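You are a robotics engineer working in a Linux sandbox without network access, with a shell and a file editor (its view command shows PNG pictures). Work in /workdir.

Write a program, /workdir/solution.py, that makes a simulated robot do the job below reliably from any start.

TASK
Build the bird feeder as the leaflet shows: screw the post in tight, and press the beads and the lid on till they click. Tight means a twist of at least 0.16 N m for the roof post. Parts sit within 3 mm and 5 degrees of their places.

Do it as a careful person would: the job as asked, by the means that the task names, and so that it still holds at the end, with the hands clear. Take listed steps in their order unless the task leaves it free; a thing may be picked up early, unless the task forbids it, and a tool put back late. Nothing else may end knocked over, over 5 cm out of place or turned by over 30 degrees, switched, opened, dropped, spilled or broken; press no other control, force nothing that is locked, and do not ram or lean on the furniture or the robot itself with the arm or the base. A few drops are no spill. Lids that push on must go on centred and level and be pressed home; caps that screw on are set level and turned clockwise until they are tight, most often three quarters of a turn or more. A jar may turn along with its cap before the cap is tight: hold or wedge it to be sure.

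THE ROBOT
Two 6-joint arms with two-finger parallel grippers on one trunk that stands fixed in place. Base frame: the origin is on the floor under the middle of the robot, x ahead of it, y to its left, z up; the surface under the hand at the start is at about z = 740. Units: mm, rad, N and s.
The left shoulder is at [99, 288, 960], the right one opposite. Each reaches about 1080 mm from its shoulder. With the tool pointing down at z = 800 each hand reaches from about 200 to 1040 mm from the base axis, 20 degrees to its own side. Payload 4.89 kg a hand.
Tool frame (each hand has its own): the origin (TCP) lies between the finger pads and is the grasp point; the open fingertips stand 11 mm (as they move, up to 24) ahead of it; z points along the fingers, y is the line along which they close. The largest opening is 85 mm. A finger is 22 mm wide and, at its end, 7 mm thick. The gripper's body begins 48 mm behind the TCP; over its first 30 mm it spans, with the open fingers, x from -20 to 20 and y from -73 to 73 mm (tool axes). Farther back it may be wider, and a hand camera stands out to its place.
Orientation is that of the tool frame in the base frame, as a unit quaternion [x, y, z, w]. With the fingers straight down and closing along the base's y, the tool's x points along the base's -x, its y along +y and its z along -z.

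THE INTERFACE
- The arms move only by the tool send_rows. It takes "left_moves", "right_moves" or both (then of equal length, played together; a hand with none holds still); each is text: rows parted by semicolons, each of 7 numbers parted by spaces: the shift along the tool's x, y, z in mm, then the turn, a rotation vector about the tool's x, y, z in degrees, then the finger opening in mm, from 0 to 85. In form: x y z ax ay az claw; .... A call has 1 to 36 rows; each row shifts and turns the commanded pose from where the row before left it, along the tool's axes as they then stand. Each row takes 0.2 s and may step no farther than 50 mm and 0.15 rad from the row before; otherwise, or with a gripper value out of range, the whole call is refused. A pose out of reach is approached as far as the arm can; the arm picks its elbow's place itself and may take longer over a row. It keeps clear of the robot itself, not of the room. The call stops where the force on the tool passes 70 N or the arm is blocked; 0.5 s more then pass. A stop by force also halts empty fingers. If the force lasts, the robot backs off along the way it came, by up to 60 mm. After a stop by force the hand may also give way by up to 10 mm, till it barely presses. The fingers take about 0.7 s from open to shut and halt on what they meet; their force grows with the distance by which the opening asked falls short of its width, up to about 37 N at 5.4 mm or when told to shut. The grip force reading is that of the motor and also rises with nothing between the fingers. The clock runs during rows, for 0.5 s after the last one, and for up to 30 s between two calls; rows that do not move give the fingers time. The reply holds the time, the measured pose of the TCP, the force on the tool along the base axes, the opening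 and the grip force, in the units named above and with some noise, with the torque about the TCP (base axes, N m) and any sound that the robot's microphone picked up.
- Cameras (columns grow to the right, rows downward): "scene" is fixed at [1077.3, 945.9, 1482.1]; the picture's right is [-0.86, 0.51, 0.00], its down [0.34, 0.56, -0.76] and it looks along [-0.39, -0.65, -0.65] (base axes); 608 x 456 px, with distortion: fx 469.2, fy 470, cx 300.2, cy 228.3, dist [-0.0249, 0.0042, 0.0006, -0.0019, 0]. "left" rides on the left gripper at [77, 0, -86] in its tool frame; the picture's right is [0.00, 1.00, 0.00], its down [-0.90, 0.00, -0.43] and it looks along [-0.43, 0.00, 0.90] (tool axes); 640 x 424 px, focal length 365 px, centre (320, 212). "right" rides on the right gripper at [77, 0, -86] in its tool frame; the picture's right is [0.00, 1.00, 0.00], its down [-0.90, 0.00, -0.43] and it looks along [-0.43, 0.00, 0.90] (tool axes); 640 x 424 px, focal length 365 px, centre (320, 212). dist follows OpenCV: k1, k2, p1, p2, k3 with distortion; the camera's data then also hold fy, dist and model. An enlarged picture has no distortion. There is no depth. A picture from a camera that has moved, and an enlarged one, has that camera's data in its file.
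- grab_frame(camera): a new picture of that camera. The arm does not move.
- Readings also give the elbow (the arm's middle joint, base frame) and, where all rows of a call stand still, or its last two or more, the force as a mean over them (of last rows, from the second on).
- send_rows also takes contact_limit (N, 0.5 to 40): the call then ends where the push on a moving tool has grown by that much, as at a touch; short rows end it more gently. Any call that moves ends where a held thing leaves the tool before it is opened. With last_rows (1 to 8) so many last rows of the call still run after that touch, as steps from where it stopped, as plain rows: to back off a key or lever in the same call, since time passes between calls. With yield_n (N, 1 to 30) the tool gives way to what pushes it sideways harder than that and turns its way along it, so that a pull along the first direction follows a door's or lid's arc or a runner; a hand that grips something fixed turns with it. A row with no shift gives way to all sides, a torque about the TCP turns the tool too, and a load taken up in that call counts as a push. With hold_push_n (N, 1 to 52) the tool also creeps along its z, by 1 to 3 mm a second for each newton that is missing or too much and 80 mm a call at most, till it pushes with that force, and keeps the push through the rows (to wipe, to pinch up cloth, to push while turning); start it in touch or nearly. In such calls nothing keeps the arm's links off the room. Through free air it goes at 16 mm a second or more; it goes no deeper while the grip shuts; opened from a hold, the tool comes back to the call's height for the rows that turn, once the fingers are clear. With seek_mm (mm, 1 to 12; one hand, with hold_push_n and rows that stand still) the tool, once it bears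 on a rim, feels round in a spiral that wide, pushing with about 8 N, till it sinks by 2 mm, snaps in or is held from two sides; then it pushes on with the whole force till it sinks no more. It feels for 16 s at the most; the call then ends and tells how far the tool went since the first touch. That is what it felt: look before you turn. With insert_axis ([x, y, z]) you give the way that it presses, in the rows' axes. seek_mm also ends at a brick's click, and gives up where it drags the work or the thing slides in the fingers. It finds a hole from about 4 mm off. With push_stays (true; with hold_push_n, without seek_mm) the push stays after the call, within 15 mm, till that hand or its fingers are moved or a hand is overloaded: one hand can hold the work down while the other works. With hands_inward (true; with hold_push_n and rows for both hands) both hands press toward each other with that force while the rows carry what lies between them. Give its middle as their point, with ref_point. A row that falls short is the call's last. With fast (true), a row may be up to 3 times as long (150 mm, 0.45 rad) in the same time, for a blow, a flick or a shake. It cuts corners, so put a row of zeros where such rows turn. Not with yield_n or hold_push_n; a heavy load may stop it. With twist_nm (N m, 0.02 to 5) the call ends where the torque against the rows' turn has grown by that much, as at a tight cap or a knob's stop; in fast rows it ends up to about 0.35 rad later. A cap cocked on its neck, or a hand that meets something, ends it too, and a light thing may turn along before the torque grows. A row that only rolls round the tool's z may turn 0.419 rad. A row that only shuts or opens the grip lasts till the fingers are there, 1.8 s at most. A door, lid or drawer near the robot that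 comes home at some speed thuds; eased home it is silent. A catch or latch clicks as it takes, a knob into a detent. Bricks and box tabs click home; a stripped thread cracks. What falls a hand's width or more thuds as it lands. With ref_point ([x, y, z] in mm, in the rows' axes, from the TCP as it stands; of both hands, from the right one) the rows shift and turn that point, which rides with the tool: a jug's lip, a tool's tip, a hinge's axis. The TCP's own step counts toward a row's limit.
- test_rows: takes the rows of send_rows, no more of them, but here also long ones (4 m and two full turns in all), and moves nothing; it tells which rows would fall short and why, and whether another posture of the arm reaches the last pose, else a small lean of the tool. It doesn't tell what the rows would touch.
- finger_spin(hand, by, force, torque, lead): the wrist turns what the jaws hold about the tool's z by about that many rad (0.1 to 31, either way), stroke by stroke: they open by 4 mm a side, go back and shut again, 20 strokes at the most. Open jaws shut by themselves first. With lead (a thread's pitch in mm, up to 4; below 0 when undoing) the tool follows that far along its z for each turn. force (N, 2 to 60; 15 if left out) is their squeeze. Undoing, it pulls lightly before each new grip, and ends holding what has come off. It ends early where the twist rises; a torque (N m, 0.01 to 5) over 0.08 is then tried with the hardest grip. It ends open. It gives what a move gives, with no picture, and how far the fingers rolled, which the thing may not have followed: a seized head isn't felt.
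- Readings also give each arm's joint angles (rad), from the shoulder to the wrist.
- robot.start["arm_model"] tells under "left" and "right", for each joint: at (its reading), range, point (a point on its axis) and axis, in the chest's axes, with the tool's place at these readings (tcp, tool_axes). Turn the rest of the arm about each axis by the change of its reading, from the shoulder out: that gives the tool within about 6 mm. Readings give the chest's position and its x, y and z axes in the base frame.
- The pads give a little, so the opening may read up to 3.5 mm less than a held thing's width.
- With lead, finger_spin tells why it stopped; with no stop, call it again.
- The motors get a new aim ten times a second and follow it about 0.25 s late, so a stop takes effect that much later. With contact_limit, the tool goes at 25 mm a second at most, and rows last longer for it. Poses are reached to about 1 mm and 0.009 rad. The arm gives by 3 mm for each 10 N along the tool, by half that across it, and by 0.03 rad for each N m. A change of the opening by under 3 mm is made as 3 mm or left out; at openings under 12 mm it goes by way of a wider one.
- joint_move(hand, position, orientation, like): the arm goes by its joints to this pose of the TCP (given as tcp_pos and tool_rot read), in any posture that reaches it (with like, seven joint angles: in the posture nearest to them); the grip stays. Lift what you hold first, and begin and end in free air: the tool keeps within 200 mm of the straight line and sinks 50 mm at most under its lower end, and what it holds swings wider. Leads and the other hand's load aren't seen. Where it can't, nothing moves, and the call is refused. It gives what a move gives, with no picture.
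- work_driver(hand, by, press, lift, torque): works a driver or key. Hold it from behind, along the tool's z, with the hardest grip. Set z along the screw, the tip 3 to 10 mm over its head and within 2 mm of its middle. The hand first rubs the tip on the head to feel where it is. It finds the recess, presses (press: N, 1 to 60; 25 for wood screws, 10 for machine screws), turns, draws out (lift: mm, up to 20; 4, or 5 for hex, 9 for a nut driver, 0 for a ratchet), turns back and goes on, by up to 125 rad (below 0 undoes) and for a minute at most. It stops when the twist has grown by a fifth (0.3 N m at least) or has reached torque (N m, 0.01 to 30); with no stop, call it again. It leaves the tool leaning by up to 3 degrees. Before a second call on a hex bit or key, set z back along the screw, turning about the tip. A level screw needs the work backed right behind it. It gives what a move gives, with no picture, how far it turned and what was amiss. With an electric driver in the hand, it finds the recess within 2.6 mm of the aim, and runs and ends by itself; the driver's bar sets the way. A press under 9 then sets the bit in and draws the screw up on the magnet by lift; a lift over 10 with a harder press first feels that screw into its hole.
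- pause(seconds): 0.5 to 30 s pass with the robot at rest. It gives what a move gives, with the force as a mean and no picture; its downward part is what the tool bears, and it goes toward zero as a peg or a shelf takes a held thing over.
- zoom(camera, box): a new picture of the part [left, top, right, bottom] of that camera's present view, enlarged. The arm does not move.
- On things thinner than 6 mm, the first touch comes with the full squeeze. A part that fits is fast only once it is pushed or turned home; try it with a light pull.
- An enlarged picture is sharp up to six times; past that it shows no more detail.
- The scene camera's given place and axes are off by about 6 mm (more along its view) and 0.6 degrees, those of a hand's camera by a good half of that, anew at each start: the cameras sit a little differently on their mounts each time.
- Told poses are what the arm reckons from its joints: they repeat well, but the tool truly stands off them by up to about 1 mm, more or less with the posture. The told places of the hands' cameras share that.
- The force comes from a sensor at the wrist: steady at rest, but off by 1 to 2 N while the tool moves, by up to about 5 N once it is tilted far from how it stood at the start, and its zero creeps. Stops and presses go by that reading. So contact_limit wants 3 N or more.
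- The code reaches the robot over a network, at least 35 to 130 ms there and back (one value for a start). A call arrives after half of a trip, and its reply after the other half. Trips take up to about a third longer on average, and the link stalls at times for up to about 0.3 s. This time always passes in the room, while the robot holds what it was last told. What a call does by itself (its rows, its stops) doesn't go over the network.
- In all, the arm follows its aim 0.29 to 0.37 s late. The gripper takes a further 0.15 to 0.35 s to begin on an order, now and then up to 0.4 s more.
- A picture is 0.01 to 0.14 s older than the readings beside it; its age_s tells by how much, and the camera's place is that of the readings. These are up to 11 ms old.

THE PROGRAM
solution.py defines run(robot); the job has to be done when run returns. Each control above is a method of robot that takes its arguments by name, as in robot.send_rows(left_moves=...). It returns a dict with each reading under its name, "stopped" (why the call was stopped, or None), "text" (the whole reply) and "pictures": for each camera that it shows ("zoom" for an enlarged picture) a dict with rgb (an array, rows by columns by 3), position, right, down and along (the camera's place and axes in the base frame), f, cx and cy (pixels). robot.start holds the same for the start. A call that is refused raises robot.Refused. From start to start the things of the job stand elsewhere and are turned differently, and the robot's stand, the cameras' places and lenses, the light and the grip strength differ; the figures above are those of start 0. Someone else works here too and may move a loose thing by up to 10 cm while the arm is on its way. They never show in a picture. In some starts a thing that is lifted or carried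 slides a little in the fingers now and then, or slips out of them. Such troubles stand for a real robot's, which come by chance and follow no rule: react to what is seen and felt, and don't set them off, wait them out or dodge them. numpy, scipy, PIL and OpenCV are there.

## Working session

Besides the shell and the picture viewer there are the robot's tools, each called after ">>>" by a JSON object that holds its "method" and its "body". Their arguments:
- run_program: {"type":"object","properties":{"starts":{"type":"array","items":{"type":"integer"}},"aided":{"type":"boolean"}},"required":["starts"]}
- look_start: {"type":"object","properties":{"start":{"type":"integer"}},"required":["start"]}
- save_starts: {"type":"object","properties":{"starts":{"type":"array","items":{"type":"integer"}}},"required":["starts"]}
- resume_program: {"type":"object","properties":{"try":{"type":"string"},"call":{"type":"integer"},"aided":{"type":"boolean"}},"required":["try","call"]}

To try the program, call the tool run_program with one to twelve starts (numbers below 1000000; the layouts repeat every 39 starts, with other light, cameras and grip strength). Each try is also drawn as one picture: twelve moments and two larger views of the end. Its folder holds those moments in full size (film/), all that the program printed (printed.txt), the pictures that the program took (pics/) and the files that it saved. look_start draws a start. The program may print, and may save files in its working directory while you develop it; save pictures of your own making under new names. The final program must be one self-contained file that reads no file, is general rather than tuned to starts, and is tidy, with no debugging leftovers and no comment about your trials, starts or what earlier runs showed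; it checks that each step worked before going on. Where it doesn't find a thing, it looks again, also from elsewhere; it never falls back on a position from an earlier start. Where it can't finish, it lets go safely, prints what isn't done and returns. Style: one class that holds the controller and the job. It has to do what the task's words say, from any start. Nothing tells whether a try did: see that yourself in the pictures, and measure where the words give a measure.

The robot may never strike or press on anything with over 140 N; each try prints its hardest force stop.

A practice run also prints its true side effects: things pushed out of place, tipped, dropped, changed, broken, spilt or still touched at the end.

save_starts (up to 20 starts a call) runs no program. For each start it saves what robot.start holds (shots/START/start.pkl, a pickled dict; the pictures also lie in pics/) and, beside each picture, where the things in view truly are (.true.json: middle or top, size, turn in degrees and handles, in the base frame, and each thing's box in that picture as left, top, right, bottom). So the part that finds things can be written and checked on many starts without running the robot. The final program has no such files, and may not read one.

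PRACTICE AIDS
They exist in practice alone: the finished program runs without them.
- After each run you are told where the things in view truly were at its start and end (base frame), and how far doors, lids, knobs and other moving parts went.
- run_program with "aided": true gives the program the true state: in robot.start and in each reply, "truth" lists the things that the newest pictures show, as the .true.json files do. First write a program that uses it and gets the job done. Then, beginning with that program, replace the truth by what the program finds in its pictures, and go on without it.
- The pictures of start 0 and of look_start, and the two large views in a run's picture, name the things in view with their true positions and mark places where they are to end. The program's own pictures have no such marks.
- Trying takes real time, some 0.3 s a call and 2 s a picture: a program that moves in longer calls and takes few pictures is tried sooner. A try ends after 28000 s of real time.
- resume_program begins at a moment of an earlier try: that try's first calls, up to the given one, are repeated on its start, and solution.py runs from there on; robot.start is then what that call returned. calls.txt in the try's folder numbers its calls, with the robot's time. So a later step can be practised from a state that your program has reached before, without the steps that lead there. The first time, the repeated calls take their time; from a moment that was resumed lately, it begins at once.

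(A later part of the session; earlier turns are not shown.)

```bash
cd /workdir && sed -n 1,520p solution.py
```

```text
"""Builds the bird feeder: post, cups, spools, long rails, short rails, beads, lid.

Lengths are in mm. A pose is a 4 x 4 matrix in the base frame. A part's own frame has its
origin in the middle of its underside, z up, and x along its length.
"""
from functools import lru_cache, partial
from itertools import combinations, permutations, product
from types import SimpleNamespace

import cv2
import numpy as np
from scipy.spatial import ConvexHull
from scipy.spatial.transform import Rotation

DEG = np.pi / 180
TABLE = 740.0
MIRROR = {"left": np.array([1.0, 1.0, 1.0]), "right": np.array([1.0, -1.0, 1.0])}

# The left arm; the right one is its mirror image.
ARM_BASE = np.array([60.0, 420.0, 960.0])
UPPER_ARM, FOREARM, WRIST_SIDE, WRIST_LINK, TOOL_LENGTH = 425.0, 392.0, 134.0, 100.0, 242.0
JOINT_LOW = np.array([-2.8, -1.5, 0.3, -1.0, 0.4, -2.95])
JOINT_HIGH = np.array([2.8, 1.85, 2.75, 4.6, 2.75, 2.95])
PARKING = np.array([340.0, 420.0, 1120.0])
CAMERA = np.array([[0, -0.903, -0.429, 77], [1, 0, 0, 0], [0, -0.429, 0.903, -86], [0, 0, 0, 1]])
PICTURE, FOCAL = np.array([640, 424]), 365.0

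# Turned parts: (radius, height) from the foot up, and the corners that show as rings.
PROFILES = {
    "post": ([(0, 0), (16, 0), (16, 8), (10, 16), (9, 30), (12.5, 60), (14, 85), (14, 108),
              (10, 118), (10, 125), (4.7, 125), (4.7, 133), (3, 135), (0, 135)], (10,)),
    "cup": ([(0, 0), (15.5, 0), (17, 1.5), (17, 9), (14, 12), (21, 21), (23.7, 36), (23.7, 41),
             (24, 46), (21.8, 46), (0, 46)], (6, 7, 8, 9)),
    "spool": ([(0, 0), (3.6, 0), (13, 0), (13, 3), (12.2, 5), (12.2, 23), (13, 25), (13, 28),
               (3.6, 28), (0, 28)], (1, 4, 7, 8)),
    "bead": ([(0, 0), (7.3, 0), (9, 2), (11, 8), (11, 14), (9, 19), (5, 22), (0, 22)], (1,)),
    "lid": ([(0, 0), (85, 0), (85, 2.3), (83, 4), (60, 13.5), (35, 20), (12, 23), (12, 28),
             (15, 36), (15, 45), (11, 48), (0, 48)], (6,)),
}
# The tilts in degrees at which a part may lie when it has toppled or leans on something.
RESTS = {"post": (91.3, 84, 99), "cup": (78, 180, 10), "spool": (90,), "bead": (93, 132, 180),
         "long rail": (5, 10, 17, 90, 97), "short rail": (7, 14, 22, 90, 100),
         "lid": (8, 16, 25, 35, 44)}
BOXES = {"board": (210, 150, 18), "long rail": (202, 18, 12), "short rail": (142, 18, 12)}
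TALL = ("post", "lid", "leaflet")
RAIL_HOLES = {"long rail": 85.0, "short rail": 55.0}
DOWELS = [(85.0, 55.0), (-85.0, 55.0), (-85.0, -55.0), (85.0, -55.0)]
POCKETS = [(46.5, 0.0), (-46.5, 0.0)]
BOARD_TOP, DOWEL_TOP, STUD_TOP = 18.0, 80.0, 30.0
DOWEL_AXES = np.array([(*dowel, z) for dowel in DOWELS for z in range(28, 78, 7)])
LEAFLET_WIDTH, LEAFLET_HEIGHT, LEAFLET_SLOPE = 434.0, 266.0, np.tan(30 * DEG)
WALL = 150      # how far past the leaflet's foot the arm may go: a wall may stand behind it

# The leaflet's steps, each with its parts' places on the board as (x, y, z, heading).
STEPS = {
    "post": [(0, 0, 18, 0)],
    "cup": [(*pocket, 11, 0) for pocket in POCKETS],
    "spool": [(*dowel, 18, 0) for dowel in DOWELS],
    "long rail": [(0, 55, 46, 0), (0, -55, 46, 0)],
    "short rail": [(85, 0, 58, np.pi / 2), (-85, 0, 58, np.pi / 2)],
    "bead": [(*dowel, 70, 0) for dowel in DOWELS],
    "lid": [(0, 0, 143, 0)],
}
# The height over the table at which a part meets its peg or pocket, and how far above its
# final place it stops before it is screwed or pressed home.
ENTRY = {"post": (STUD_TOP, 5), "cup": (BOARD_TOP, 0), "spool": (DOWEL_TOP, 0),
         "long rail": (DOWEL_TOP, 0), "short rail": (DOWEL_TOP, 0), "bead": (DOWEL_TOP, 1.6),
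         "lid": (153, 2)}
# Where the pads take a part: its width there, that height, and the lowest the fingers may go.
HOLDS = {"post": (28, 97, 84), "cup": (48, 41, 28), "spool": (26, 17, 3.5), "bead": (22, 11, 3),
         "long rail": (18, 7, 2.5), "short rail": (18, 7, 2.5), "lid": (30, 40, 25)}
# In degrees: the tool's leans on a standing part, and its slants on one that is to be stood up.
LEANS = (0, 10, -10, 20, -20, 28, 35)
SLANTS = (45, 40, 50, 35, 55, 25)
PLAY = 10       # the fingers open so much wider than a part
HOVER = 55      # the height from which a part is looked at before it is taken
CARRY = 40      # the height at which it is carried where nothing is in the way
WIDE_WAY, NARROW_WAY = 18, 8     # the gaps to keep on the move, as a rule and at the least
TIGHT = 0.26    # N m; the task asks for at least 0.16
LEAD = 0.2      # how far the post sinks for each radian


# ---------------------------------------------------------------- poses and the arm

def frame(x=0.0, y=0.0, z=0.0, rx=0.0, ry=0.0, rz=0.0):
    """The pose with this shift and this rotation vector."""
    pose = np.eye(4)
    pose[:3, :3] = cv2.Rodrigues(np.array([rx, ry, rz], float))[0]
    pose[:3, 3] = x, y, z
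    return pose


def apply(pose, points):
    return points @ pose[:3, :3].T + pose[:3, 3]


def inverse(pose):
    return np.linalg.inv(pose)


def raised(pose, by):
    return frame(z=by) @ pose


def turn_of(pose):
    return Rotation.from_matrix(pose[:3, :3]).as_rotvec()


def distance(a, b):
    """How far apart two poses are on the plan."""
    return np.hypot(*(a[:2, 3] - b[:2, 3]))


def upright(pose):
    return pose[2, 2] > 0.7


def tilt_of(pose):
    return np.arccos(np.clip(pose[2, 2], -1, 1)) / DEG


def on_side(pose):
    return abs(pose[2, 2]) < 0.7


def unit(vectors):
    return vectors / (np.linalg.norm(vectors, axis=-1, keepdims=True) + 1e-12)


def pointing(place, yaw=0.0, lean=0.0):
    """A tool that points down and faces along yaw, its fingers leaning forward by lean."""
    return frame(*place, rz=yaw) @ frame(ry=np.pi - lean)


def between(start, end, count):
    """Poses along the straight line after start and up to end."""
    shift, turn = end[:3, 3] - start[:3, 3], turn_of(inverse(start) @ end)
    return [frame(*shift * k) @ start @ frame(0, 0, 0, *turn * k)
            for k in np.arange(1, count + 1) / count]


def strides(start, end, step):
    """How many rows it takes from start to end, at so many mm a row."""
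    change = inverse(start) @ end
    return max(np.linalg.norm(change[:3, 3]) / step, np.linalg.norm(turn_of(change)) / 0.13)


def straight(start, end, step):
    return between(start, end, int(strides(start, end, step)) + 1)


def halved(poses):
    """The poses with those half way between them."""
    return poses[:1] + [pose for pair in zip(poses, poses[1:]) for pose in between(*pair, 2)]


def joints_for(hand, tool):
    """The joint angles for a tool pose, or None where it is out of easy reach."""
    x, z, place = (tool[:3, i] * MIRROR[hand] for i in (0, 2, 3))
    wrist = place - TOOL_LENGTH * z - ARM_BASE
    radius = np.hypot(wrist[0], wrist[1])
    if radius < 1.3 * WRIST_SIDE:
        return None
    heading = np.arctan2(wrist[1], wrist[0]) + np.arcsin(WRIST_SIDE / radius)
    ahead = np.array([np.cos(heading), np.sin(heading), 0.0])
    pitch = np.arctan2(z @ ahead, -z[2])
    link = ahead * np.cos(pitch) + [0, 0, np.sin(pitch)]
    end = wrist - WRIST_LINK * link
    out, up = end @ ahead, end[2]
    bend = (out**2 + up**2 - UPPER_ARM**2 - FOREARM**2) / (2 * UPPER_ARM * FOREARM)
    if abs(bend) > 1:
        return None
    elbow = np.arccos(bend)
    shoulder = np.arctan2(out, up) - np.arctan2(FOREARM * np.sin(elbow), UPPER_ARM + FOREARM * bend)
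    swing = np.arccos(np.clip(z[0] * ahead[1] - z[1] * ahead[0], -1, 1))
    roll = np.arctan2(np.linalg.det([z, link, x]), -link @ x)
    joints = np.array([-heading, shoulder, elbow, shoulder + elbow + pitch, swing, roll])
    in_range = np.all((joints > JOINT_LOW) & (joints < JOINT_HIGH))
    return joints if in_range and not folded(hand, joints) else None


def arm_at(hand, joints):
    """The tool pose at these joint angles, and points along the forearm and the wrist."""
    heading, shoulder, elbow, wrist, swing, roll = joints * [-1, 1, 1, 1, 1, 1]
    ahead = np.array([np.cos(heading), np.sin(heading), 0.0])
    side, up = np.array([-ahead[1], ahead[0], 0.0]), np.array([0.0, 0.0, 1.0])
    slope, pitch = shoulder + elbow, wrist - shoulder - elbow
    middle = ARM_BASE + UPPER_ARM * (np.sin(shoulder) * ahead + np.cos(shoulder) * up)
    end = middle + FOREARM * (np.sin(slope) * ahead + np.cos(slope) * up)
    link = np.cos(pitch) * ahead + np.sin(pitch) * up
    centre = end - WRIST_SIDE * side + WRIST_LINK * link
    z = np.sin(swing) * (np.sin(pitch) * ahead - np.cos(pitch) * up) - np.cos(swing) * side
    x = np.sin(roll) * np.cross(z, link) - np.cos(roll) * link
    x, z, place = np.array([x, z, centre + TOOL_LENGTH * z]) * MIRROR[hand]
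    tool = np.eye(4)
    tool[:3] = np.column_stack([x, np.cross(z, x), z, place])
    spine = [(middle + end) / 2, (middle + 3 * end) / 4, end, end - WRIST_SIDE / 2 * side,
             end - WRIST_SIDE * side, centre]
    return tool, np.array(spine) * MIRROR[hand]


def folded(hand, joints):
    """Whether the open gripper or its camera comes close to the forearm. The arm would then
    swing into another posture, whatever stands in its way."""
    (tool, spine), corners = arm_at(hand, joints), np.vstack(pieces("gripper", 85))
    offsets, back = apply(tool, corners) - spine[2], unit(spine[0] - spine[2])
    aside = np.linalg.norm(offsets - np.maximum(offsets @ back, 0)[:, None] * back, axis=1)
    return (aside < np.where(corners[:, 0] > 60, 55, 80)).any()


def by_joints(hand, start, end, square=False):
    """Poses after start and up to end on the way along which the joints turn about evenly, but
    the arm bulges neither up nor sideways. With square, the hand rolls only while the wrist
    stands square, so that the camera passes the forearm."""
    ends = np.array([joints_for(hand, start), joints_for(hand, end)])
    reaches = UPPER_ARM * np.sin(ends[:, 1]) + FOREARM * np.sin(ends[:, 1] + ends[:, 2])
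    reaches, count = np.maximum(reaches, 150), int(strides(start, end, 40)) + 1
    while True:
        way, shares = np.linspace(*ends, count + 1), np.linspace(0, 1, count + 1)
        weights = np.column_stack([1 - shares, shares]) * reaches
        way[:, 0] = weights @ ends[:, 0] / weights.sum(1)
        if square:
            swings = ends[0, 4], np.pi / 2, np.pi / 2, ends[1, 4]
            way[:, 4] = np.interp(shares, (0, 0.25, 0.75, 1), swings)
            way[:, 5] = np.interp(shares, (0.25, 0.75), ends[:, 5])
        poses = np.array([arm_at(hand, joints)[0] for joints in way])
        poses[:, 2, 3] = np.linspace(start[2, 3], end[2, 3], count + 1)
        worst = max(strides(*pair, 45) for pair in zip(poses, poses[1:]))
        if worst <= 1:
            return list(poses[1:])
        count = int(count * worst) + 1


@lru_cache(None)
def parked_arm(hand):
    return arm_at(hand, joints_for(hand, pointing(PARKING * MIRROR[hand])))[1]


def too_far(point):
    """Whether a point lies well beyond what either arm reaches."""
    return all(np.hypot(*(point - ARM_BASE * side)[:2]) > 1150 for side in MIRROR.values())


def within_reach(hand, tool, inward):
    """The pose drawn toward the arm's base by inward mm, or by as many more as it takes."""
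    toward = unit((ARM_BASE * MIRROR[hand] - tool[:3, 3]) * [1, 1, 0])
    for by in range(inward, inward + 300, 20):
        if joints_for(hand, frame(*toward * by) @ tool) is not None:
            return frame(*toward * by) @ tool
    return None


# ---------------------------------------------------------------- shapes

def block(xs, ys, zs):
    return np.array(list(product(xs, ys, zs)), float)


def turned(profile, x=0.0, y=0.0, sides=12):
    angles = np.arange(sides) * 2 * np.pi / sides
    return np.array([(x + r * np.cos(a), y + r * np.sin(a), z) for r, z in profile for a in angles])


def fingertip(opening):
    """How far the fingertips stand ahead of the TCP."""
    return np.sqrt(57.15**2 - (opening / 2 - 5.1) ** 2) - 32.85


@lru_cache(None)
def pieces(kind, opening=0):
    """A thing, or the gripper at some opening, as the corners of convex pieces."""
    if kind == "gripper":
        half, tip = opening / 2, fingertip(opening)
        pad = [(half, tip), (half + 7, tip), (half + 14, tip - 38), (half, tip - 38)]
        links = [(half, tip - 38), (half + 14, tip - 32), (half + 32, tip - 48),
                 (62 + opening / 8, -62), (62 + opening / 8, -90), (8, -90)]
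        fingers = [np.array([(x, side * y, z) for y, z in shape for x in (-width, width)])
                   for shape, width in ((pad, 11), (links, 20)) for side in (1, -1)]
        return fingers + [block((-20, 20), (-38, 38), (-100, -48)),
                          block((-52, -30), (-14, 14), (-122, -87)),
                          block((64, 102), (-22, 22), (-118, -78)),
                          turned([(40, -200), (40, -100)])]
    if kind == "leaflet":
        back, half = LEAFLET_HEIGHT * LEAFLET_SLOPE, LEAFLET_WIDTH / 2
        return [np.array([(x, y, z) for y in (-half, half)
                          for x, z in ((0, 0), (back, LEAFLET_HEIGHT), (back + 20, 0))])]
    if kind in BOXES:
        length, width, height = BOXES[kind]
        found = [block((-length / 2, length / 2), (-width / 2, width / 2), (0, height))]
        if kind == "board":
            found += [turned([(3.2, BOARD_TOP), (3.2, DOWEL_TOP)], *dowel, 6) for dowel in DOWELS]
        return found
    profile = PROFILES[kind][0]
    cuts = {"post": (1, 4, 9, 12), "lid": (1, 6, 10)}.get(kind, (1, len(profile) - 2))
    return [turned(profile[a:b + 1], sides=24 if kind == "lid" else 12)
            for a, b in zip(cuts, cuts[1:])]


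def height_of(kind):
    return BOXES[kind][2] if kind in BOXES else PROFILES[kind][0][-1][1]


def middle_of(kind, pose):
    return apply(pose, np.array([0, 0, height_of(kind) / 2]))


def size_of(kind):
    return np.ptp(np.vstack(pieces(kind)), axis=0).max()


def headroom(kind):
    """How high over its peg or pocket a part is brought. A rail may hang down at one end."""
    return 30 if kind in BOXES else 12


def lowest(kind, pose):
    """How high over the table a thing's lowest point is."""
    return apply(pose, np.vstack(pieces(kind)))[:, 2].min() - TABLE


def resting(kind, spot, tilt=0.0, heading=0.0, level=0.0):
    """A part with its middle over spot and its top tilted towards heading, lying on a level.
    From 90 degrees on, a rail stands on its long edge."""
    on_edge = 90 * (kind in BOXES and tilt >= 90)
    turn = frame(ry=(tilt - on_edge) * DEG) @ frame(rx=on_edge * DEG)
    pose = frame(*spot[:2], rz=heading) @ turn @ frame(z=-height_of(kind) / 2)
    return raised(pose, level - lowest(kind, pose))


def faces(corners):
    """The outward planes (normal, offset) round a convex piece."""
    return np.unique(ConvexHull(corners).equations.round(5), axis=0)


@lru_cache(None)
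def hulls(kind, opening=0):
    return [faces(piece) for piece in pieces(kind, opening)]


@lru_cache(None)
def skin(kind, opening=0):
    """Points spread over the surface of a thing or of the gripper."""
    found = []
    for piece in pieces(kind, opening):
        points = [piece]
        for triangle in piece[ConvexHull(piece).simplices]:
            n = int(np.ptp(triangle, axis=0).max() / 6) + 1
            points.append([np.array([i, j, n - i - j]) @ triangle / n
                           for i in range(n + 1) for j in range(n + 1 - i)])
        points = np.vstack(points)
        cell = np.clip(np.ptp(piece, axis=0).max() / 7, 5, 12)
        found.append(points[np.unique(np.floor(points / cell), axis=0, return_index=True)[1]])
    return np.vstack(found)


def obstacle(corners):
    return corners.min(0), corners.max(0), faces(corners)


@lru_cache(None)
def rest_of_robot(hand):
    """What a hand has to keep clear of: the arms' plate, its mast, and the other arm, parked."""
    return [obstacle(block(*extent) * MIRROR[hand])
            for extent in (((-80, 195), (-560, 560), (0, 815)), ((-100, 10), (-50, 50), (0, 1500)),
                           ((-220, 410), (-560, -310), (1090, 1450)))]


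@lru_cache(None)
def gripper_as_obstacles(opening):
    return [obstacle(piece) for piece in pieces("gripper", opening)]


def columns(kind, pose):
    """A thing's pieces drawn down to the table: what is clear of them may rise straight up."""
    placed = [apply(pose, piece) for piece in pieces(kind)]
    return [obstacle(np.vstack([top, top * [1, 1, 0] + [0, 0, TABLE - 50]])) for top in placed]


def gaps(points, obstacles, within):
    """The distances from the points to those obstacles that come within so many mm of them."""
    low, high = points.min(0) - within, points.max(0) + within
    found = [within]
    for first, last, planes in obstacles:
        if (first < high).all() and (last > low).all():
            near = points[((points > first - within) & (points < last + within)).all(1)]
            if len(near):
                found.append(min((near @ planes[:, :3].T + planes[:, 3]).max(1).min(), within))
    return np.array(found)


def shaded(points, eye, solids, margin):
    """Which of the points lie behind one of the convex solids, grown by margin."""
    hidden = np.zeros(len(points), bool)
    for planes in solids:
        at_eye = planes[:, :3] @ eye + planes[:, 3] - margin
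        change = (points - eye) @ planes[:, :3].T + 1e-9
        crossing = -at_eye / change
        enters = np.where(change < 0, crossing, 0).max(1)
        leaves = np.where(change > 0, crossing, 1).min(1)
        hidden |= np.maximum(enters, 0) < np.minimum(leaves, 1)
    return hidden


# ---------------------------------------------------------------- pictures

# Hue (degrees) and saturation of each part, once the table has been balanced to grey.
COLOURS = {"post": (-20, 13, 0.4, 1), "bead": (39, 68, 0.4, 1), "board": (14, 39, 0.14, 0.7),
           "spool": (14, 42, 0.12, 0.7), "cup": (20, 48, 0.15, 0.7), "lid": (180, 215, 0.1, 0.65),
           "short rail": (210, 240, 0.25, 1), "long rail": (-60, 300, 0, 0.2),
           "thread": (160, 195, 0.35, 1)}
# The colour by which a part shows however it lies, and the other parts that have it too.
MARKS = {"cup": ("short rail", "short rail", "lid"), "spool": ("thread",),
         "short rail": ("short rail", "cup", "lid"), "long rail": ("long rail", "cup", "lid")}
# The least score (see judge) at which a thing counts as seen.
GOOD_FIT = {"board": 0.42, "post": 0.4, "cup": 0.32, "spool": 0.36, "long rail": 0.46,
            "short rail": 0.42, "bead": 0.36, "lid": 0.4}
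# The least score at which a part that has just been let go counts as sitting straight.
WELL_SEATED = {"post": 0.32, "cup": 0.5, "spool": 0.3, "long rail": 0.5, "short rail": 0.4,
               "bead": 0.29, "lid": 0.4}


def white_balance(rgb):
    """The colour of the pale surfaces in a picture."""
    pixels = cv2.blur(rgb, (5, 5)).reshape(-1, 3) + 1.0
    bright = pixels.max(1)
    pale = pixels[(pixels.min(1) > 0.75 * bright) & (bright > 80) & (bright < 245)]
    return np.median(pale / pale.mean(1, keepdims=True), 0) if len(pale) > 500 else np.ones(3)


def make_view(picture, tool, opening, white, mount):
    """A picture with its camera's pose and what the searches below need of it."""
    told = np.eye(4)
    axes = np.column_stack([picture["right"], picture["down"], picture["along"]])
    told[:3] = np.column_stack([Rotation.from_matrix(axes).as_matrix(), picture["position"]])
    rgb = cv2.GaussianBlur((picture["rgb"] / white).astype(np.float32), (0, 0), 0.8)
    hue, saturation, _ = cv2.split(cv2.cvtColor(rgb / 255, cv2.COLOR_RGB2HSV))
    view = SimpleNamespace(rgb=rgb, hue=(hue + 60) % 360 - 60, saturation=saturation, slopes={},
                           told=told, told_focal=picture["f"], tool=tool, opening=int(opening),
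                           centre=np.array([picture["cx"], picture["cy"]]) - 0.5)
    return remount(view, mount)


def remount(view, mount):
    """The view with its camera's shift, turn and focal length corrected."""
    camera = view.told @ frame(*mount[:6])
    return SimpleNamespace(**{**vars(view), "camera": camera, "eye": camera[:3, 3],
                              "focal": view.told_focal * (1 + mount[6])})


def imagined_view(tool, opening):
    """What the hand's camera would take in from this tool pose."""
    camera = tool @ CAMERA
    return SimpleNamespace(camera=camera, eye=camera[:3, 3], focal=FOCAL, centre=PICTURE / 2,
                           tool=tool, opening=int(opening))


def project(view, points):
    local = (points - view.eye) @ view.camera[:3, :3]
    return view.centre + view.focal * local[..., :2] / np.maximum(local[..., 2:], 1)


def sight(view, pixels):
    flat = (np.asarray(pixels, float) - view.centre) / view.focal
    return np.concatenate([flat, np.ones_like(flat[..., :1])], -1) @ view.camera[:3, :3].T


def on_level(view, pixels, height):
    """Where the pixels lie if they show something this high over the table."""
    rays = sight(view, pixels)
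    return view.eye + rays * (TABLE + height - view.eye[2]) / np.minimum(rays[..., 2:], -0.05)


def pixel_size(view, point):
    return max((point - view.eye) @ view.camera[:3, 2], 20) / view.focal


def sample(image, pixels):
    grid = pixels.astype(np.float32)
    return cv2.remap(image, grid[..., 0], grid[..., 1], cv2.INTER_LINEAR,
                     borderMode=cv2.BORDER_REPLICATE)


def visible(view, points, others):
    """Which points are in the picture and behind neither the fingers nor the other things."""
    pixels = project(view, points)
    seen = ((pixels > 4) & (pixels < PICTURE - 5)).all(1)
    solids = [(view.tool, hulls("gripper", view.opening)[:5])]
    for pose, planes in solids + [(other.pose, hulls(other.kind)) for other in others]:
        if seen.any():
            back = inverse(pose)
            seen[seen] = ~shaded(apply(back, points[seen]), apply(back, view.eye), planes, 1.5)
    return seen


def behind(thing, point, eye):
    """Whether a point lies in a thing or, as seen from eye, behind it."""
    back = inverse(thing.pose)
    solids = hulls(thing.kind)[:1 if thing.kind == "board" else None]
    return shaded(apply(back, point[None]), apply(back, eye), solids, 3)[0]


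def among(thing, things):
    return any(thing is other for other in things)


def coloured(view, kind):
    first, last, least, most = COLOURS[kind]
    return ((view.hue >= first) & (view.hue <= last) & (view.saturation >= least)
            & (view.saturation <= most) & (view.rgb.max(2) > 30))


# ---------------------------------------------------------------- outlines and how they fit

def ring(x, y, z, radius, count):
    angles = np.arange(count) * 2 * np.pi / count
    out = np.column_stack([np.cos(angles), np.sin(angles), 0 * angles])
    return np.hstack([[x, y, z] + radius * out, np.cross([0, 0, 1], out)])


def edge(start, end, count):
```

```bash
cd /workdir && sed -n 520,1000p solution.py
```

```text
def edge(start, end, count):
    start, end = np.array(start, float), np.array(end, float)
    points = start + np.outer((np.arange(count) + 0.5) / count, end - start)
    return np.hstack([points, np.tile(unit(end - start), (count, 1))])


def turned_outline(profile, rings, eye):
    """The rings and the silhouette of a turned shape as seen from eye."""
    profile = np.array(profile, float)
    steps = np.diff(profile, axis=0)
    normals = unit(steps[:, ::-1] * [1, -1])
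    spacing = np.sqrt(profile.max()) / 3
    lines = []
    for i, (radius, z) in enumerate(profile[1:-1], 1):
        circle = ring(0, 0, z, radius, int(np.clip(2 * np.pi * radius / spacing, 12, 90)))
        towards = (eye - circle[:, :3])
        local = np.column_stack([(towards[:, :2] * circle[:, :2]).sum(1) / radius, towards[:, 2]])
        below, above = local @ normals[i - 1] > 0, local @ normals[i] > 0
        lines.append(circle[below | above if i in rings else below ^ above])
    reach, bearing = np.hypot(*eye[:2]) + 1e-6, np.arctan2(eye[1], eye[0])
    for start, step, normal in zip(profile, steps, normals):
        level = normal[0] * start[0] - normal[1] * (eye[2] - start[1])
        if abs(level) < abs(normal[0]) * reach:
            for angle in bearing + np.array([1, -1]) * np.arccos(level / (normal[0] * reach)):
                ends = [(r * np.cos(angle), r * np.sin(angle), z) for r, z in (start, start + step)]
                lines.append(edge(*ends, int(np.hypot(*step) / spacing) + 1))
    lines = np.vstack(lines)
    rays = lines[:, None, :3] + unit(eye - lines[:, None, :3]) * np.geomspace(1, 150, 40)[:, None]
    body = np.interp(rays[..., 2], profile[:, 1], profile[:, 0], 0, 0)
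    return lines[~(np.hypot(rays[..., 0], rays[..., 1]) < body - 0.15).any(1)]


def outline(kind, eye):
    """Points and directions, a row each, along the edges that a thing shows from eye."""
    if kind in PROFILES:
        return turned_outline(*PROFILES[kind], eye)
    if kind == "leaflet":
        sheet = pieces(kind)[0][[0, 1, 4, 3]]
        return np.vstack([edge(sheet[i], sheet[(i + 1) % 4], 40) for i in range(4)])
    length, width, height = BOXES[kind]
    half, middle = np.array(BOXES[kind]) / 2, np.array([0, 0, height / 2])
    facing = np.sign(eye - middle) * (np.abs(eye - middle) > half)
    lines = []
    for first, second in combinations(block((-1, 1), (-1, 1), (-1, 1)), 2):
        if (first != second).sum() == 1 and ((first == second) & (first == facing)).any():
            count = int(np.clip(np.abs(first - second) @ half / 1.5, 0, 28))
            lines.append(edge(middle + first * half, middle + second * half, count))
    if kind != "board":
        lines += [ring(x * RAIL_HOLES[kind], 0, height * (facing[2] > 0), 4, 20)
                  for x in (1, -1) if facing[2]]
        return np.vstack(lines)
    lines += [ring(*pocket, height, 18, 24) for pocket in POCKETS]
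    for dowel in DOWELS:
        side = unit(np.cross([0, 0, 1], eye - [*dowel, 0])) * 3
        lines += [edge([*dowel, low] + s, [*dowel, high] + s, 6) for s in (side, -side)
                  for low, high in ((height + 3, DOWEL_TOP - 10), (DOWEL_TOP - 8, DOWEL_TOP - 2))]
        lines.append(ring(*dowel, DOWEL_TOP, 1.8, 12))
    return np.vstack(lines)


def lines_in(view, kind, pose, others):
    """The part of a thing's outline that the view shows, and how large a share that is.
    The board's outline includes what is fitted to it."""
    lines = outline(kind, apply(inverse(pose), view.eye))
    riders = [other for other in others if kind == "board" and other.seat is not None]
    others = [other for other in others if not among(other, riders)]
    riders = [SimpleNamespace(kind=rider.kind, seat=rider.seat, pose=pose @ rider.seat)
              for rider in riders]
    seen = visible(view, apply(pose, lines[:, :3]), others + riders)
    for rider in riders:
        more = outline(rider.kind, apply(inverse(rider.pose), view.eye))
        more = more[::len(more) // 40 + 1]
        rest = others + [other for other in riders if other is not rider]
        seen = np.r_[seen, visible(view, apply(rider.pose, more[:, :3]), rest)]
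        more = np.hstack([apply(rider.seat, more[:, :3]), more[:, 3:] @ rider.seat[:3, :3].T])
        lines = np.vstack([lines, more])
    return lines[seen], seen.mean()


def trace(view, lines, poses):
    """The pixels of the lines and their normals in the picture, for one pose or many."""
    turns, shifts = np.swapaxes(poses[..., :3, :3], -1, -2), poses[..., None, :3, 3]
    pixels = project(view, lines[:, :3] @ turns + shifts)
    along = unit(project(view, (lines[:, :3] + 0.1 * lines[:, 3:]) @ turns + shifts) - pixels)
    return pixels, along[..., ::-1] * [1, -1]


def support(view, lines, poses, blur=1.0):
    """For each pose, how well (0 to 1) the picture's edges run along the lines."""
    if blur not in view.slopes:
        smooth = cv2.GaussianBlur(np.log(view.rgb + 15), (0, 0), 0.7 * blur)
        gx, gy = (cv2.Sobel(smooth, -1, *order, scale=blur / 8) for order in ((1, 0), (0, 1)))
        view.slopes[blur] = np.dstack([(g * h).sum(2) for g, h in ((gx, gx), (gx, gy), (gy, gy))])
    pixels, normals = trace(view, lines, poses)
    xx, xy, yy = np.moveaxis(sample(view.slopes[blur], pixels), -1, 0)
    nx, ny = np.moveaxis(normals, -1, 0)
    across = np.maximum(xx * nx * nx + 2 * xy * nx * ny + yy * ny * ny, 0)
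    along = np.sqrt(np.maximum(xx + yy - across, 0))
    strength = np.maximum(np.sqrt(across) - 2 * along, 0)
    return (strength / (strength + along + 0.02)).mean(-1)


def nearest_edges(view, lines, pose, reach):
    """The strongest edge across each line, within reach pixels."""
    pixels, normals = trace(view, lines, pose)
    steps = np.arange(-reach - 1, reach + 1.1, 0.5)
    probes = pixels[:, None] + steps[:, None] * normals[:, None]
    sideways = normals[:, None, ::-1] * [1, -1]
    profile = sum(sample(view.rgb, probes + k * sideways) for k in (-1, 0, 1)) / 3
    slope, steps = np.linalg.norm(profile[:, 2:] - profile[:, :-2], axis=2), steps[1:-1]
    best = (slope * (1 - 0.5 * (steps / reach) ** 2))[:, 1:-1].argmax(1) + 1
    before, peak, after = (slope[np.arange(len(best)), best + k] for k in (-1, 0, 1))
    offset = steps[best] + 0.25 * (before - after) / np.minimum(before - 2 * peak + after, -1e-6)
    good = (peak >= before) & (peak >= after) & (peak > 4)
    return lines[good, :3], (pixels + offset[:, None] * normals)[good], normals[good]


def shifted(pose, pivot, change):
    """The pose after a shift and a turn that are given in the pivot's frame."""
    return pivot @ frame(*change) @ inverse(pivot) @ pose


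def sweep(views, kind, pose, pivot, spread, others, branches=1):
    """The best pose on ever finer grids that start out as wide as spread. Of the first grid,
    so many of the best poses are followed up."""
    shown = [(view, lines_in(view, kind, pose, others)[0]) for view in views]
    shown = [(view, lines[::len(lines) // 150 + 1]) for view, lines in shown if len(lines) >= 12]
    if not shown:
        return pose
    ends = np.array([shifted(pose, pivot, change) for change in np.diag(spread)])
    shifts = np.hstack([trace(*pair, ends)[0] - trace(*pair, pose)[0] for pair in shown])
    width, step = np.percentile(np.linalg.norm(shifts, axis=2), 80, axis=1), 1.0
    while np.prod(2 * np.round(width / step) + 1) > 800 * branches:
        step *= 1.2
    counts = np.round(width / step).astype(int)
    cells = np.array(list(product(*(range(-n, n + 1) for n in counts))))
    grid = cells / np.maximum(counts, 1)
    changes = np.tile(np.eye(4), (len(grid), 1, 1))
    changes[:, :3, 3] = (grid * spread)[:, :3]
    changes[:, :3, :3] = Rotation.from_rotvec((grid * spread)[:, 3:]).as_matrix()
    poses = pivot @ changes @ inverse(pivot) @ pose
    scores = sum(support(*pair, poses, float(np.round(step))) for pair in shown)
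    scores *= 1 - 0.04 * (grid**2).sum(1)
    if step < 1.5:
        return poses[scores.argmax()]
    found, finer = [], spread * np.minimum(1.5 * step / (width + 1e-9), 1)
    for _ in range(branches):
        best = scores.argmax()
        scores[np.abs(cells - cells[best]).max(1) < 3] = 0
        found.append(sweep(views, kind, poses[best], pivot, finer, others))
    if branches == 1:
        return found[0]
    return max(found, key=lambda place: judge(views[0], kind, place, others)[1])


def refine(views, kind, pose, pivot, doubt, others, reaches=(3, 2), mount=None):
    """Fits a thing's outline to the views. doubt gives the freedom of each of the pose's six
    numbers and, with mount, that of the camera's seven too. Returns both."""
    doubt = np.array(doubt, float)
    free = np.flatnonzero(doubt)

    def unpack(values):
        change = np.zeros(len(doubt))
        change[free] = values * doubt[free]
        moved = views if mount is None else [remount(view, mount + change[6:]) for view in views]
        return shifted(pose, pivot, change[:6]), moved, change[6:]

    def misses(values):
        place, moved, _ = unpack(values)
        return np.concatenate([((project(view, apply(place, points)) - pixels) * normals).sum(1)
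                               for view, (points, pixels, normals) in zip(moved, edges)])

    values = np.zeros(len(free))
    for reach in reaches:
        place, moved, _ = unpack(values)
        shown = [lines_in(view, kind, place, others)[0] for view in moved]
        edges = [nearest_edges(view, lines, place, reach) if len(lines) else
                 (np.zeros((0, 3)), np.zeros((0, 2)), np.zeros((0, 2)))
                 for view, lines in zip(moved, shown)]
        for _ in range(5):
            miss = misses(values)
            slopes = np.column_stack([misses(values + nudge) - miss
                                      for nudge in 1e-4 * np.eye(len(free))]) / 1e-4
            weighted = slopes.T * 0.3 / (1 + (4 * miss / reach) ** 2)
            values = values - np.linalg.solve(weighted @ slopes + np.eye(len(free)),
                                              weighted @ miss + values)
    place, _, change = unpack(values)
    return place, None if mount is None else mount + change


def judge(view, kind, pose, others, colour=0.25):
    """How much of a thing the view should show at this pose, and how well it does (0 to 1).
    A wrong colour costs this share of the score; glare can wash it out."""
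    lines, share = lines_in(view, kind, pose, others)
    if len(lines) < 12:
        return 0.0, 0.0
    if kind in BOXES:
        length, width, height = BOXES[kind]
        spots = block(np.linspace(-0.3, 0.3, 9) * length, (-width / 5, width / 5), [height])
    else:
        radius, height = {"post": (4, 85), "cup": (13, 44), "spool": (8.5, 28), "bead": (5, 11),
                          "lid": (65, 12)}[kind]
        spots = ring(0, 0, height, radius, 16)[:, :3]
    spots = apply(pose, spots)
    spots = spots[visible(view, spots, [other for other in others if other.kind != "board"])]
    tint = 1.0
    if len(spots) > 3:
        u, v = project(view, spots).round().astype(int).T
        tint = min(coloured(view, kind)[v, u].mean() / 0.5, 1)
    return share, support(view, lines, pose[None])[0] * (1 - colour * (1 - tint))


def locate(view, kind, pose, slack, others):
    """The pose of a thing that rests within slack mm of where it is thought to be."""
    swivel = min(slack / 70, 0.15) if kind in BOXES or on_side(pose) else 0
    found = []
    for turn in (0, np.pi) if kind == "post" and on_side(pose) else (0,):
        pivot = frame(*middle_of(kind, pose))
        place = sweep([view], kind, shifted(pose, pivot, [0, 0, 0, 0, 0, turn]), pivot,
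                      np.array([slack, slack, 0, 0, 0, swivel]), others)
        pivot = frame(*middle_of(kind, place))
        found.append(refine([view], kind, place, pivot, [4, 4, 0, 0, 0, swivel], others)[0])
    return max(found, key=lambda place: judge(view, kind, place, others)[1])


def locate_held(view, kind, pose, grip):
    """The pose of a held part that may have slid between the fingers or swung round the grip.
    One picture tells little of depth, so that changes only where the part is seen to have slid."""
    along = apply(inverse(grip), view.eye)
    pivot = grip @ frame(ry=np.arctan2(along[0], along[2]))
    swing = 0.05 * (kind != "bead")
    tilt, reaches = (0.03, (10, 6, 3, 2)) if kind == "post" else (0.005, (5, 3, 2))
    doubt = np.array([2, 0.5, 2, tilt, swing, tilt])
    starts = [sweep([view], kind, pose, pivot, np.array([slide, 1.5, deep, 0, turn, 0]), [], tries)
              for slide, deep, turn, tries in ((1.5, 0, 0, 1), (9, 0, 0, 2), (9, 9, 4 * swing, 3))]
    fits = [refine([view], kind, start, pivot, doubt * [1, 1, deep, 1, 1, 1], [], reaches)[0]
            for start, deep in zip(starts[:1] + starts, (0, 1, 1, 1))]
    slid = abs(apply(inverse(pivot) @ fits[0] @ inverse(pose), grip[:3, 3])[0]) > 0.9
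    scores = np.array([judge(view, kind, fit, [])[1] for fit in fits])
    best = np.argmax(scores + [-0.1 if slid else 0.2, 0.06, 0.03, 0])
    return fits[best] if scores[best] > GOOD_FIT[kind] else None


# ---------------------------------------------------------------- finding things

def patches(view, kind, height, least):
    """The patches of a part's colour, as (middle, heading, length, width, border) at a height."""
    mask = cv2.morphologyEx(coloured(view, kind).astype(np.uint8), cv2.MORPH_OPEN,
                            np.ones((7, 7) if kind == "board" else (3, 3)))
    for contour in cv2.findContours(mask, cv2.RETR_LIST, cv2.CHAIN_APPROX_NONE)[0]:
        border = on_level(view, contour[:, 0], height)[:, :2].astype(np.float32)
        if cv2.contourArea(border) > least and cv2.contourArea(contour, True) < 0:
            middle, size, angle = cv2.minAreaRect(border)
            heading = (angle + 90 * (size[1] > size[0])) * DEG
            yield np.array(middle), heading, max(size), min(size), border


def peaks(image, size, least):
    rows, cols = np.nonzero((image > least) & (image >= cv2.dilate(image, np.ones((size, size)))))
    order = np.argsort(-image[rows, cols])[:80]
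    return np.column_stack([cols, rows])[order]


def guesses(view):
    """Rough (kind, poses, slack) of what in a view looks like a part on the table."""
    def flat(middle, heading=0.0):
        return frame(middle[0], middle[1], TABLE, rz=heading)

    for middle, heading, length, width, _ in patches(view, "board", 18, 14000):
        if length < 290 and width < 220:
            yield "board", [flat(middle, heading + turn) for turn in (0, np.pi / 2)], 35
    for middle, _, length, _, _ in patches(view, "lid", 10, 5000):
        if length < 210:
            yield "lid", [flat(middle)], 45
    for middle, heading, length, _, border in patches(view, "post", 14, 600):
        if length < 400:
            foot = border[np.linalg.norm(border - view.eye[:2], axis=1).argmin()]
            standing = flat(foot + 16 * unit(middle - foot))
            yield "post", [standing, resting("post", middle, RESTS["post"][0], heading)], 15
    for middle, heading, length, width, _ in patches(view, "short rail", 10, 1200):
        if length < 165 and width < 40:
            along = np.array([np.cos(heading), np.sin(heading)]) * (142 - length) / 2
            yield "short rail", [flat(middle + k * along, heading) for k in (1, -1)], 7
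    for middle, _, length, width, _ in patches(view, "bead", 11, 130):
        if length < 48 and width < 32:
            yield "bead", [flat(middle)], 5
    scale = pixel_size(view, on_level(view, view.centre, 20))
    grey = np.log(view.rgb.max(2) + 15)
    size = int(8 / scale) * 2 + 1
    dark = cv2.morphologyEx(grey, cv2.MORPH_BLACKHAT, np.ones((size, size)))
    seeds = cv2.GaussianBlur(np.minimum(dark, 0.4) * coloured(view, "cup"), (0, 0), 11 / scale)
    for pixel in peaks(seeds, 2 * size + 1, 0.07)[:8]:
        yield "cup", [flat(on_level(view, pixel, 44))], 10
    spots = peaks(cv2.GaussianBlur(dark, (0, 0), 2 / scale), size, 0.25)
    holes = []
    for pixel in spots:
        for kind, height in (("spool", 28), ("long rail", 12)):
            place = on_level(view, pixel, height)
            around = project(view, ring(*place, 7.5, 12)[:, :3])[None]
            if ((sample(grey, around) > grey[pixel[1], pixel[0]] + 0.2).mean() > 0.9
                    and sample(coloured(view, kind).astype(np.float32), around).mean() > 0.55):
                if kind == "spool":
                    yield kind, [flat(place)], 4
                else:
                    holes.append(place)
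    for a, b in combinations(holes, 2):
        if abs(np.linalg.norm(b - a) - 2 * RAIL_HOLES["long rail"]) < 8:
            yield "long rail", [flat((a + b) / 2, np.arctan2(*(b - a)[1::-1]))], 3


def silhouette(view, solids, margin):
    """The pixels of the convex solids, each given by its corners, and so many more round them."""
    mask = np.zeros(PICTURE[::-1], np.uint8)
    for corners in solids:
        hull = cv2.convexHull(np.clip(project(view, corners), -5000, 5000).astype(np.int32))
        cv2.fillConvexPoly(mask, hull, 1)
    return cv2.dilate(mask, np.ones((2 * int(margin) + 1,) * 2)) > 0


def strays(view, kind, others):
    """The pixels that have a part's colour and belong to none of the other things."""
    colour, *alike = MARKS.get(kind, (kind,))
    scale = pixel_size(view, on_level(view, view.centre, 20))
    mask = coloured(view, colour)
    if kind == "long rail":
        grey = view.rgb.mean(2)
        weights, field = (mask * grey**4).astype(np.float32), (int(100 / scale),) * 2
        mask &= grey * cv2.blur(weights, field) > 1.06 * cv2.blur(weights * grey, field)
    solids = [apply(view.tool, piece) for piece in pieces("gripper", view.opening)[:5]]
    solids += [apply(other.pose, piece) for other in others for piece in pieces(other.kind)
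               if other.kind in (kind, "leaflet", *alike)]
    return mask & ~silhouette(view, solids, 3 / scale + 1)


def clues(view, kind, others):
    """Points that may belong to a part of this kind, however it lies."""
    mask = strays(view, kind, others).astype(np.uint8)
    thin = int(5 / pixel_size(view, on_level(view, view.centre, 20))) * (kind != "cup")
    mask = cv2.morphologyEx(mask, cv2.MORPH_OPEN, np.ones((thin + 1, thin + 1)))
    mask = cv2.morphologyEx(mask, cv2.MORPH_CLOSE, np.ones((7, 7)))
    _, _, stats, centres = cv2.connectedComponentsWithStats(mask)
    points = on_level(view, centres[1:], 20)
    least = 30 if kind == "cup" else 5 * size_of(kind) / (1 + (size_of(kind) < 30))
    return [point for point, area in zip(points, stats[1:, cv2.CC_STAT_AREA])
            if area * pixel_size(view, point) ** 2 > least]


def rough_poses(views, kind, point, levels, others):
    """The poses in which a part may lie near point on one of the levels."""
    size, rays = size_of(kind), []
    for view in views:
        near = [clue for clue in clues(view, kind, others)
                if np.linalg.norm(np.cross(clue - point, unit(clue - view.eye))) < 25 + size / 3]
        nearest = min(near or [point], key=lambda clue: np.linalg.norm(clue - point))
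        rays.append((view, project(view, nearest)))
    for level, tilt in product(levels, (0, *RESTS[kind])):
        reversible = tilt % 90 == 0 and kind != "post"
        count = 1 if tilt % 180 == 0 and kind in PROFILES else 9 if reversible else 18
        for heading in np.arange(count) * 20 * DEG:
            height = middle_of(kind, resting(kind, point, tilt, heading, level))[2] - TABLE
            spot = np.mean([on_level(*ray, height) for ray in rays], axis=0)
            pose = resting(kind, spot, tilt, heading, level)
            slack = min(size / 2, 30)
            yield sweep(views, kind, pose, frame(*middle_of(kind, pose)),
                        np.array([slack, slack, 0, 0, 0, 0.17 * (count > 1)]), others)


def identify(views, kind, poses, others):
    """(score, pose) of the best fit to the views that one of the rough poses leads to."""
    def rate(pose):
        shares, scores = np.array([judge(view, kind, pose, others, 0) for view in views]).T
        return shares @ scores / max(shares.sum(), 0.4 * len(views))

    fits = []
    for pose in sorted(poses, key=rate)[-10:]:
        free = 0.1 * (abs(pose[2, 2]) < 0.999)
        turning = kind in BOXES or free > 0
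        lengthwise = pose[:3, 0 if kind in BOXES else 2]
        for slide in ((size_of(kind) / 4, 0), (6, 6)):
            pivot = frame(*middle_of(kind, pose), rz=np.arctan2(lengthwise[1], lengthwise[0]))
            pose = sweep(views, kind, pose, pivot, np.array([*slide, 0, 0, 0, 0]), others)
            doubt = [3, 3, 25 * free, free * (kind in BOXES), free, 0.1 * turning]
            pose = refine(views, kind, pose, pivot, doubt, others, (10, 6, 3, 2))[0]
            fits.append((rate(pose) - 0.2 * free, raised(pose, max(-lowest(kind, pose), 0))))
    return max(fits, key=lambda fit: fit[0])


def landmarks(view):
    """The rays to a view's SIFT features, and their descriptors."""
    grey = cv2.equalizeHist(np.clip(view.rgb.mean(2), 0, 255).astype(np.uint8))
    points, descriptors = cv2.SIFT_create(1500, contrastThreshold=0.02).detectAndCompute(grey, None)
    return unit(sight(view, np.array([point.pt for point in points]).reshape(-1, 2))), descriptors


def triangulate(first, second):
    """The points in space that two views both show."""
    (rays, marks), (other_rays, other_marks) = first.landmarks, second.landmarks
    base = second.eye - first.eye
    if min(len(rays), len(other_rays)) < 2 or np.linalg.norm(base) < 50:
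        return np.zeros((0, 3))
    pairs = [(best.queryIdx, best.trainIdx)
             for best, next_best in cv2.BFMatcher().knnMatch(marks, other_marks, 2)
             if best.distance < 0.8 * next_best.distance]
    i, j = np.array(pairs, int).reshape(-1, 2).T
    normals = np.cross(rays[i], other_rays[j])
    sines = np.linalg.norm(normals, axis=1) + 1e-9
    lengths = (np.cross(base, other_rays[j]) * normals).sum(1) / sines**2
    good = (sines > 0.12) & (np.abs(normals @ base) / sines < 6) & (lengths > 150)
    return (first.eye + lengths[:, None] * rays[i])[good]


def fit_leaflet(cloud, views):
    """The leaflet's pose from points in space, and the share of its width that they cover."""
    height = cloud[:, 2] - TABLE
    cloud = cloud[(height > 30) & (height < LEAFLET_HEIGHT)]
    setback = (cloud[:, 2] - TABLE) * LEAFLET_SLOPE
    best = np.zeros(len(cloud), bool), 0.0, 0.0
    for heading in np.arange(0, 360) * DEG if len(cloud) else ():
        depth = cloud[:, :2] @ [np.cos(heading), np.sin(heading)] - setback
        ordered = np.sort(depth)
        start = ordered[(np.searchsorted(ordered, ordered + 10) - np.arange(len(depth))).argmax()]
        on_sheet = (depth >= start) & (depth < start + 10)
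        if on_sheet.sum() > best[0].sum():
            best = on_sheet, heading, start + 5
    on_sheet, heading, depth = best
    if on_sheet.sum() < 25 or np.std(cloud[on_sheet, 2]) < 20:
        return None, 0.0
    left, right = np.percentile(cloud[on_sheet, :2] @ [-np.sin(heading), np.cos(heading)], [2, 98])
    pose = frame(rz=heading) @ frame(depth, (left + right) / 2, TABLE)
    slack = max(LEAFLET_WIDTH - (right - left), 30) / 2
    poses = np.array([pose @ frame(y=y) for y in np.arange(-slack, slack, 2)])
    shown = [(view, lines_in(view, "leaflet", pose, [])[0]) for view in views]
    scores = sum((support(view, lines, poses, 3.0) * len(lines) for view, lines in shown
                  if len(lines)), np.zeros(len(poses)))
    return poses[scores.argmax()], (right - left) / LEAFLET_WIDTH


# ---------------------------------------------------------------- grasps

def grasps(kind, leans):
    """(cost, tool pose in the part's frame) of the ways to hold a part, the handiest first."""
    width, height, floor = HOLDS[kind]
    offsets = {"long rail": (0, 25, -25, 42, -42, 55, -55), "short rail": (0, 18, -18, 32, -32),
               "post": (0,)}
    found = []
    for lean, offset in product(np.array(leans) * DEG, offsets.get(kind, (0, 5, -5))):
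        depth = (height - floor - 11 * abs(np.sin(lean))) / np.cos(lean)
        hold = pointing((offset, 0, height), 0, lean) @ frame(z=max(depth, -2) - fingertip(width))
        found.append((2 * lean**2 + abs(lean) + abs(offset) / (80 if kind in BOXES else 3), hold))
    return sorted(found, key=lambda grasp: grasp[0])


def side_grasps(kind, slants):
    """The same for a turned part that is to lie on its side before or after. The tool slants
    this far from the part's axis, either way round."""
    width, length = HOLDS[kind][0], height_of(kind)
    height = {"post": HOLDS["post"][1], "cup": 30}.get(kind, length / 2)
    found = []
    for slant, side in product(np.array(slants) * DEG, (1, -1)):
        sine, cosine, spare = np.sin(slant), abs(np.cos(slant)), 1 + 1.5 * abs(np.cos(2 * slant))
        standing = height if slant < np.pi / 2 else length - height
        depth = min((min(width / 2, 22) - spare - 11 * cosine) / sine,
                    (standing - spare - 11 * sine) / max(cosine, 0.01) if cosine > 0.55 else 20)
        if depth > 2:
            hold = pointing((0, 0, height), 0, side * slant) @ frame(z=depth - fingertip(width))
            found.append((abs(slant - slants[0] * DEG) + 0.5 * (side < 0), hold))
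    return sorted(found, key=lambda grasp: grasp[0])


def pinches(kind, tilt):
    """The same for a toppled part that lies at this tilt and is only to be moved: from above,
    and askew, leaning or off its middle where there is little room."""
    width, length, found = HOLDS[kind][0], height_of(kind), []
    middle = frame(z=length / 2, ry=-tilt * DEG)
    turns = range(0, 360, 90 if length < width + 5 else 180)
    skews = [skew for skew in (0, 15, -15, 30, -30) if abs(skew) * length < 700]
    for turn, skew, lean, offset in product(turns, skews, (0, 20, -20), (0, 4, -4, 7, -7)):
        if lean * offset >= 0:
            depth = min(width / 2 - 3, 14) * (1 - abs(offset) / 24 - abs(lean) / 50)
            hold = (middle @ pointing((0, 0, 0), (turn + skew) * DEG, lean * DEG)
                    @ frame(x=offset, z=depth - fingertip(width)))
```

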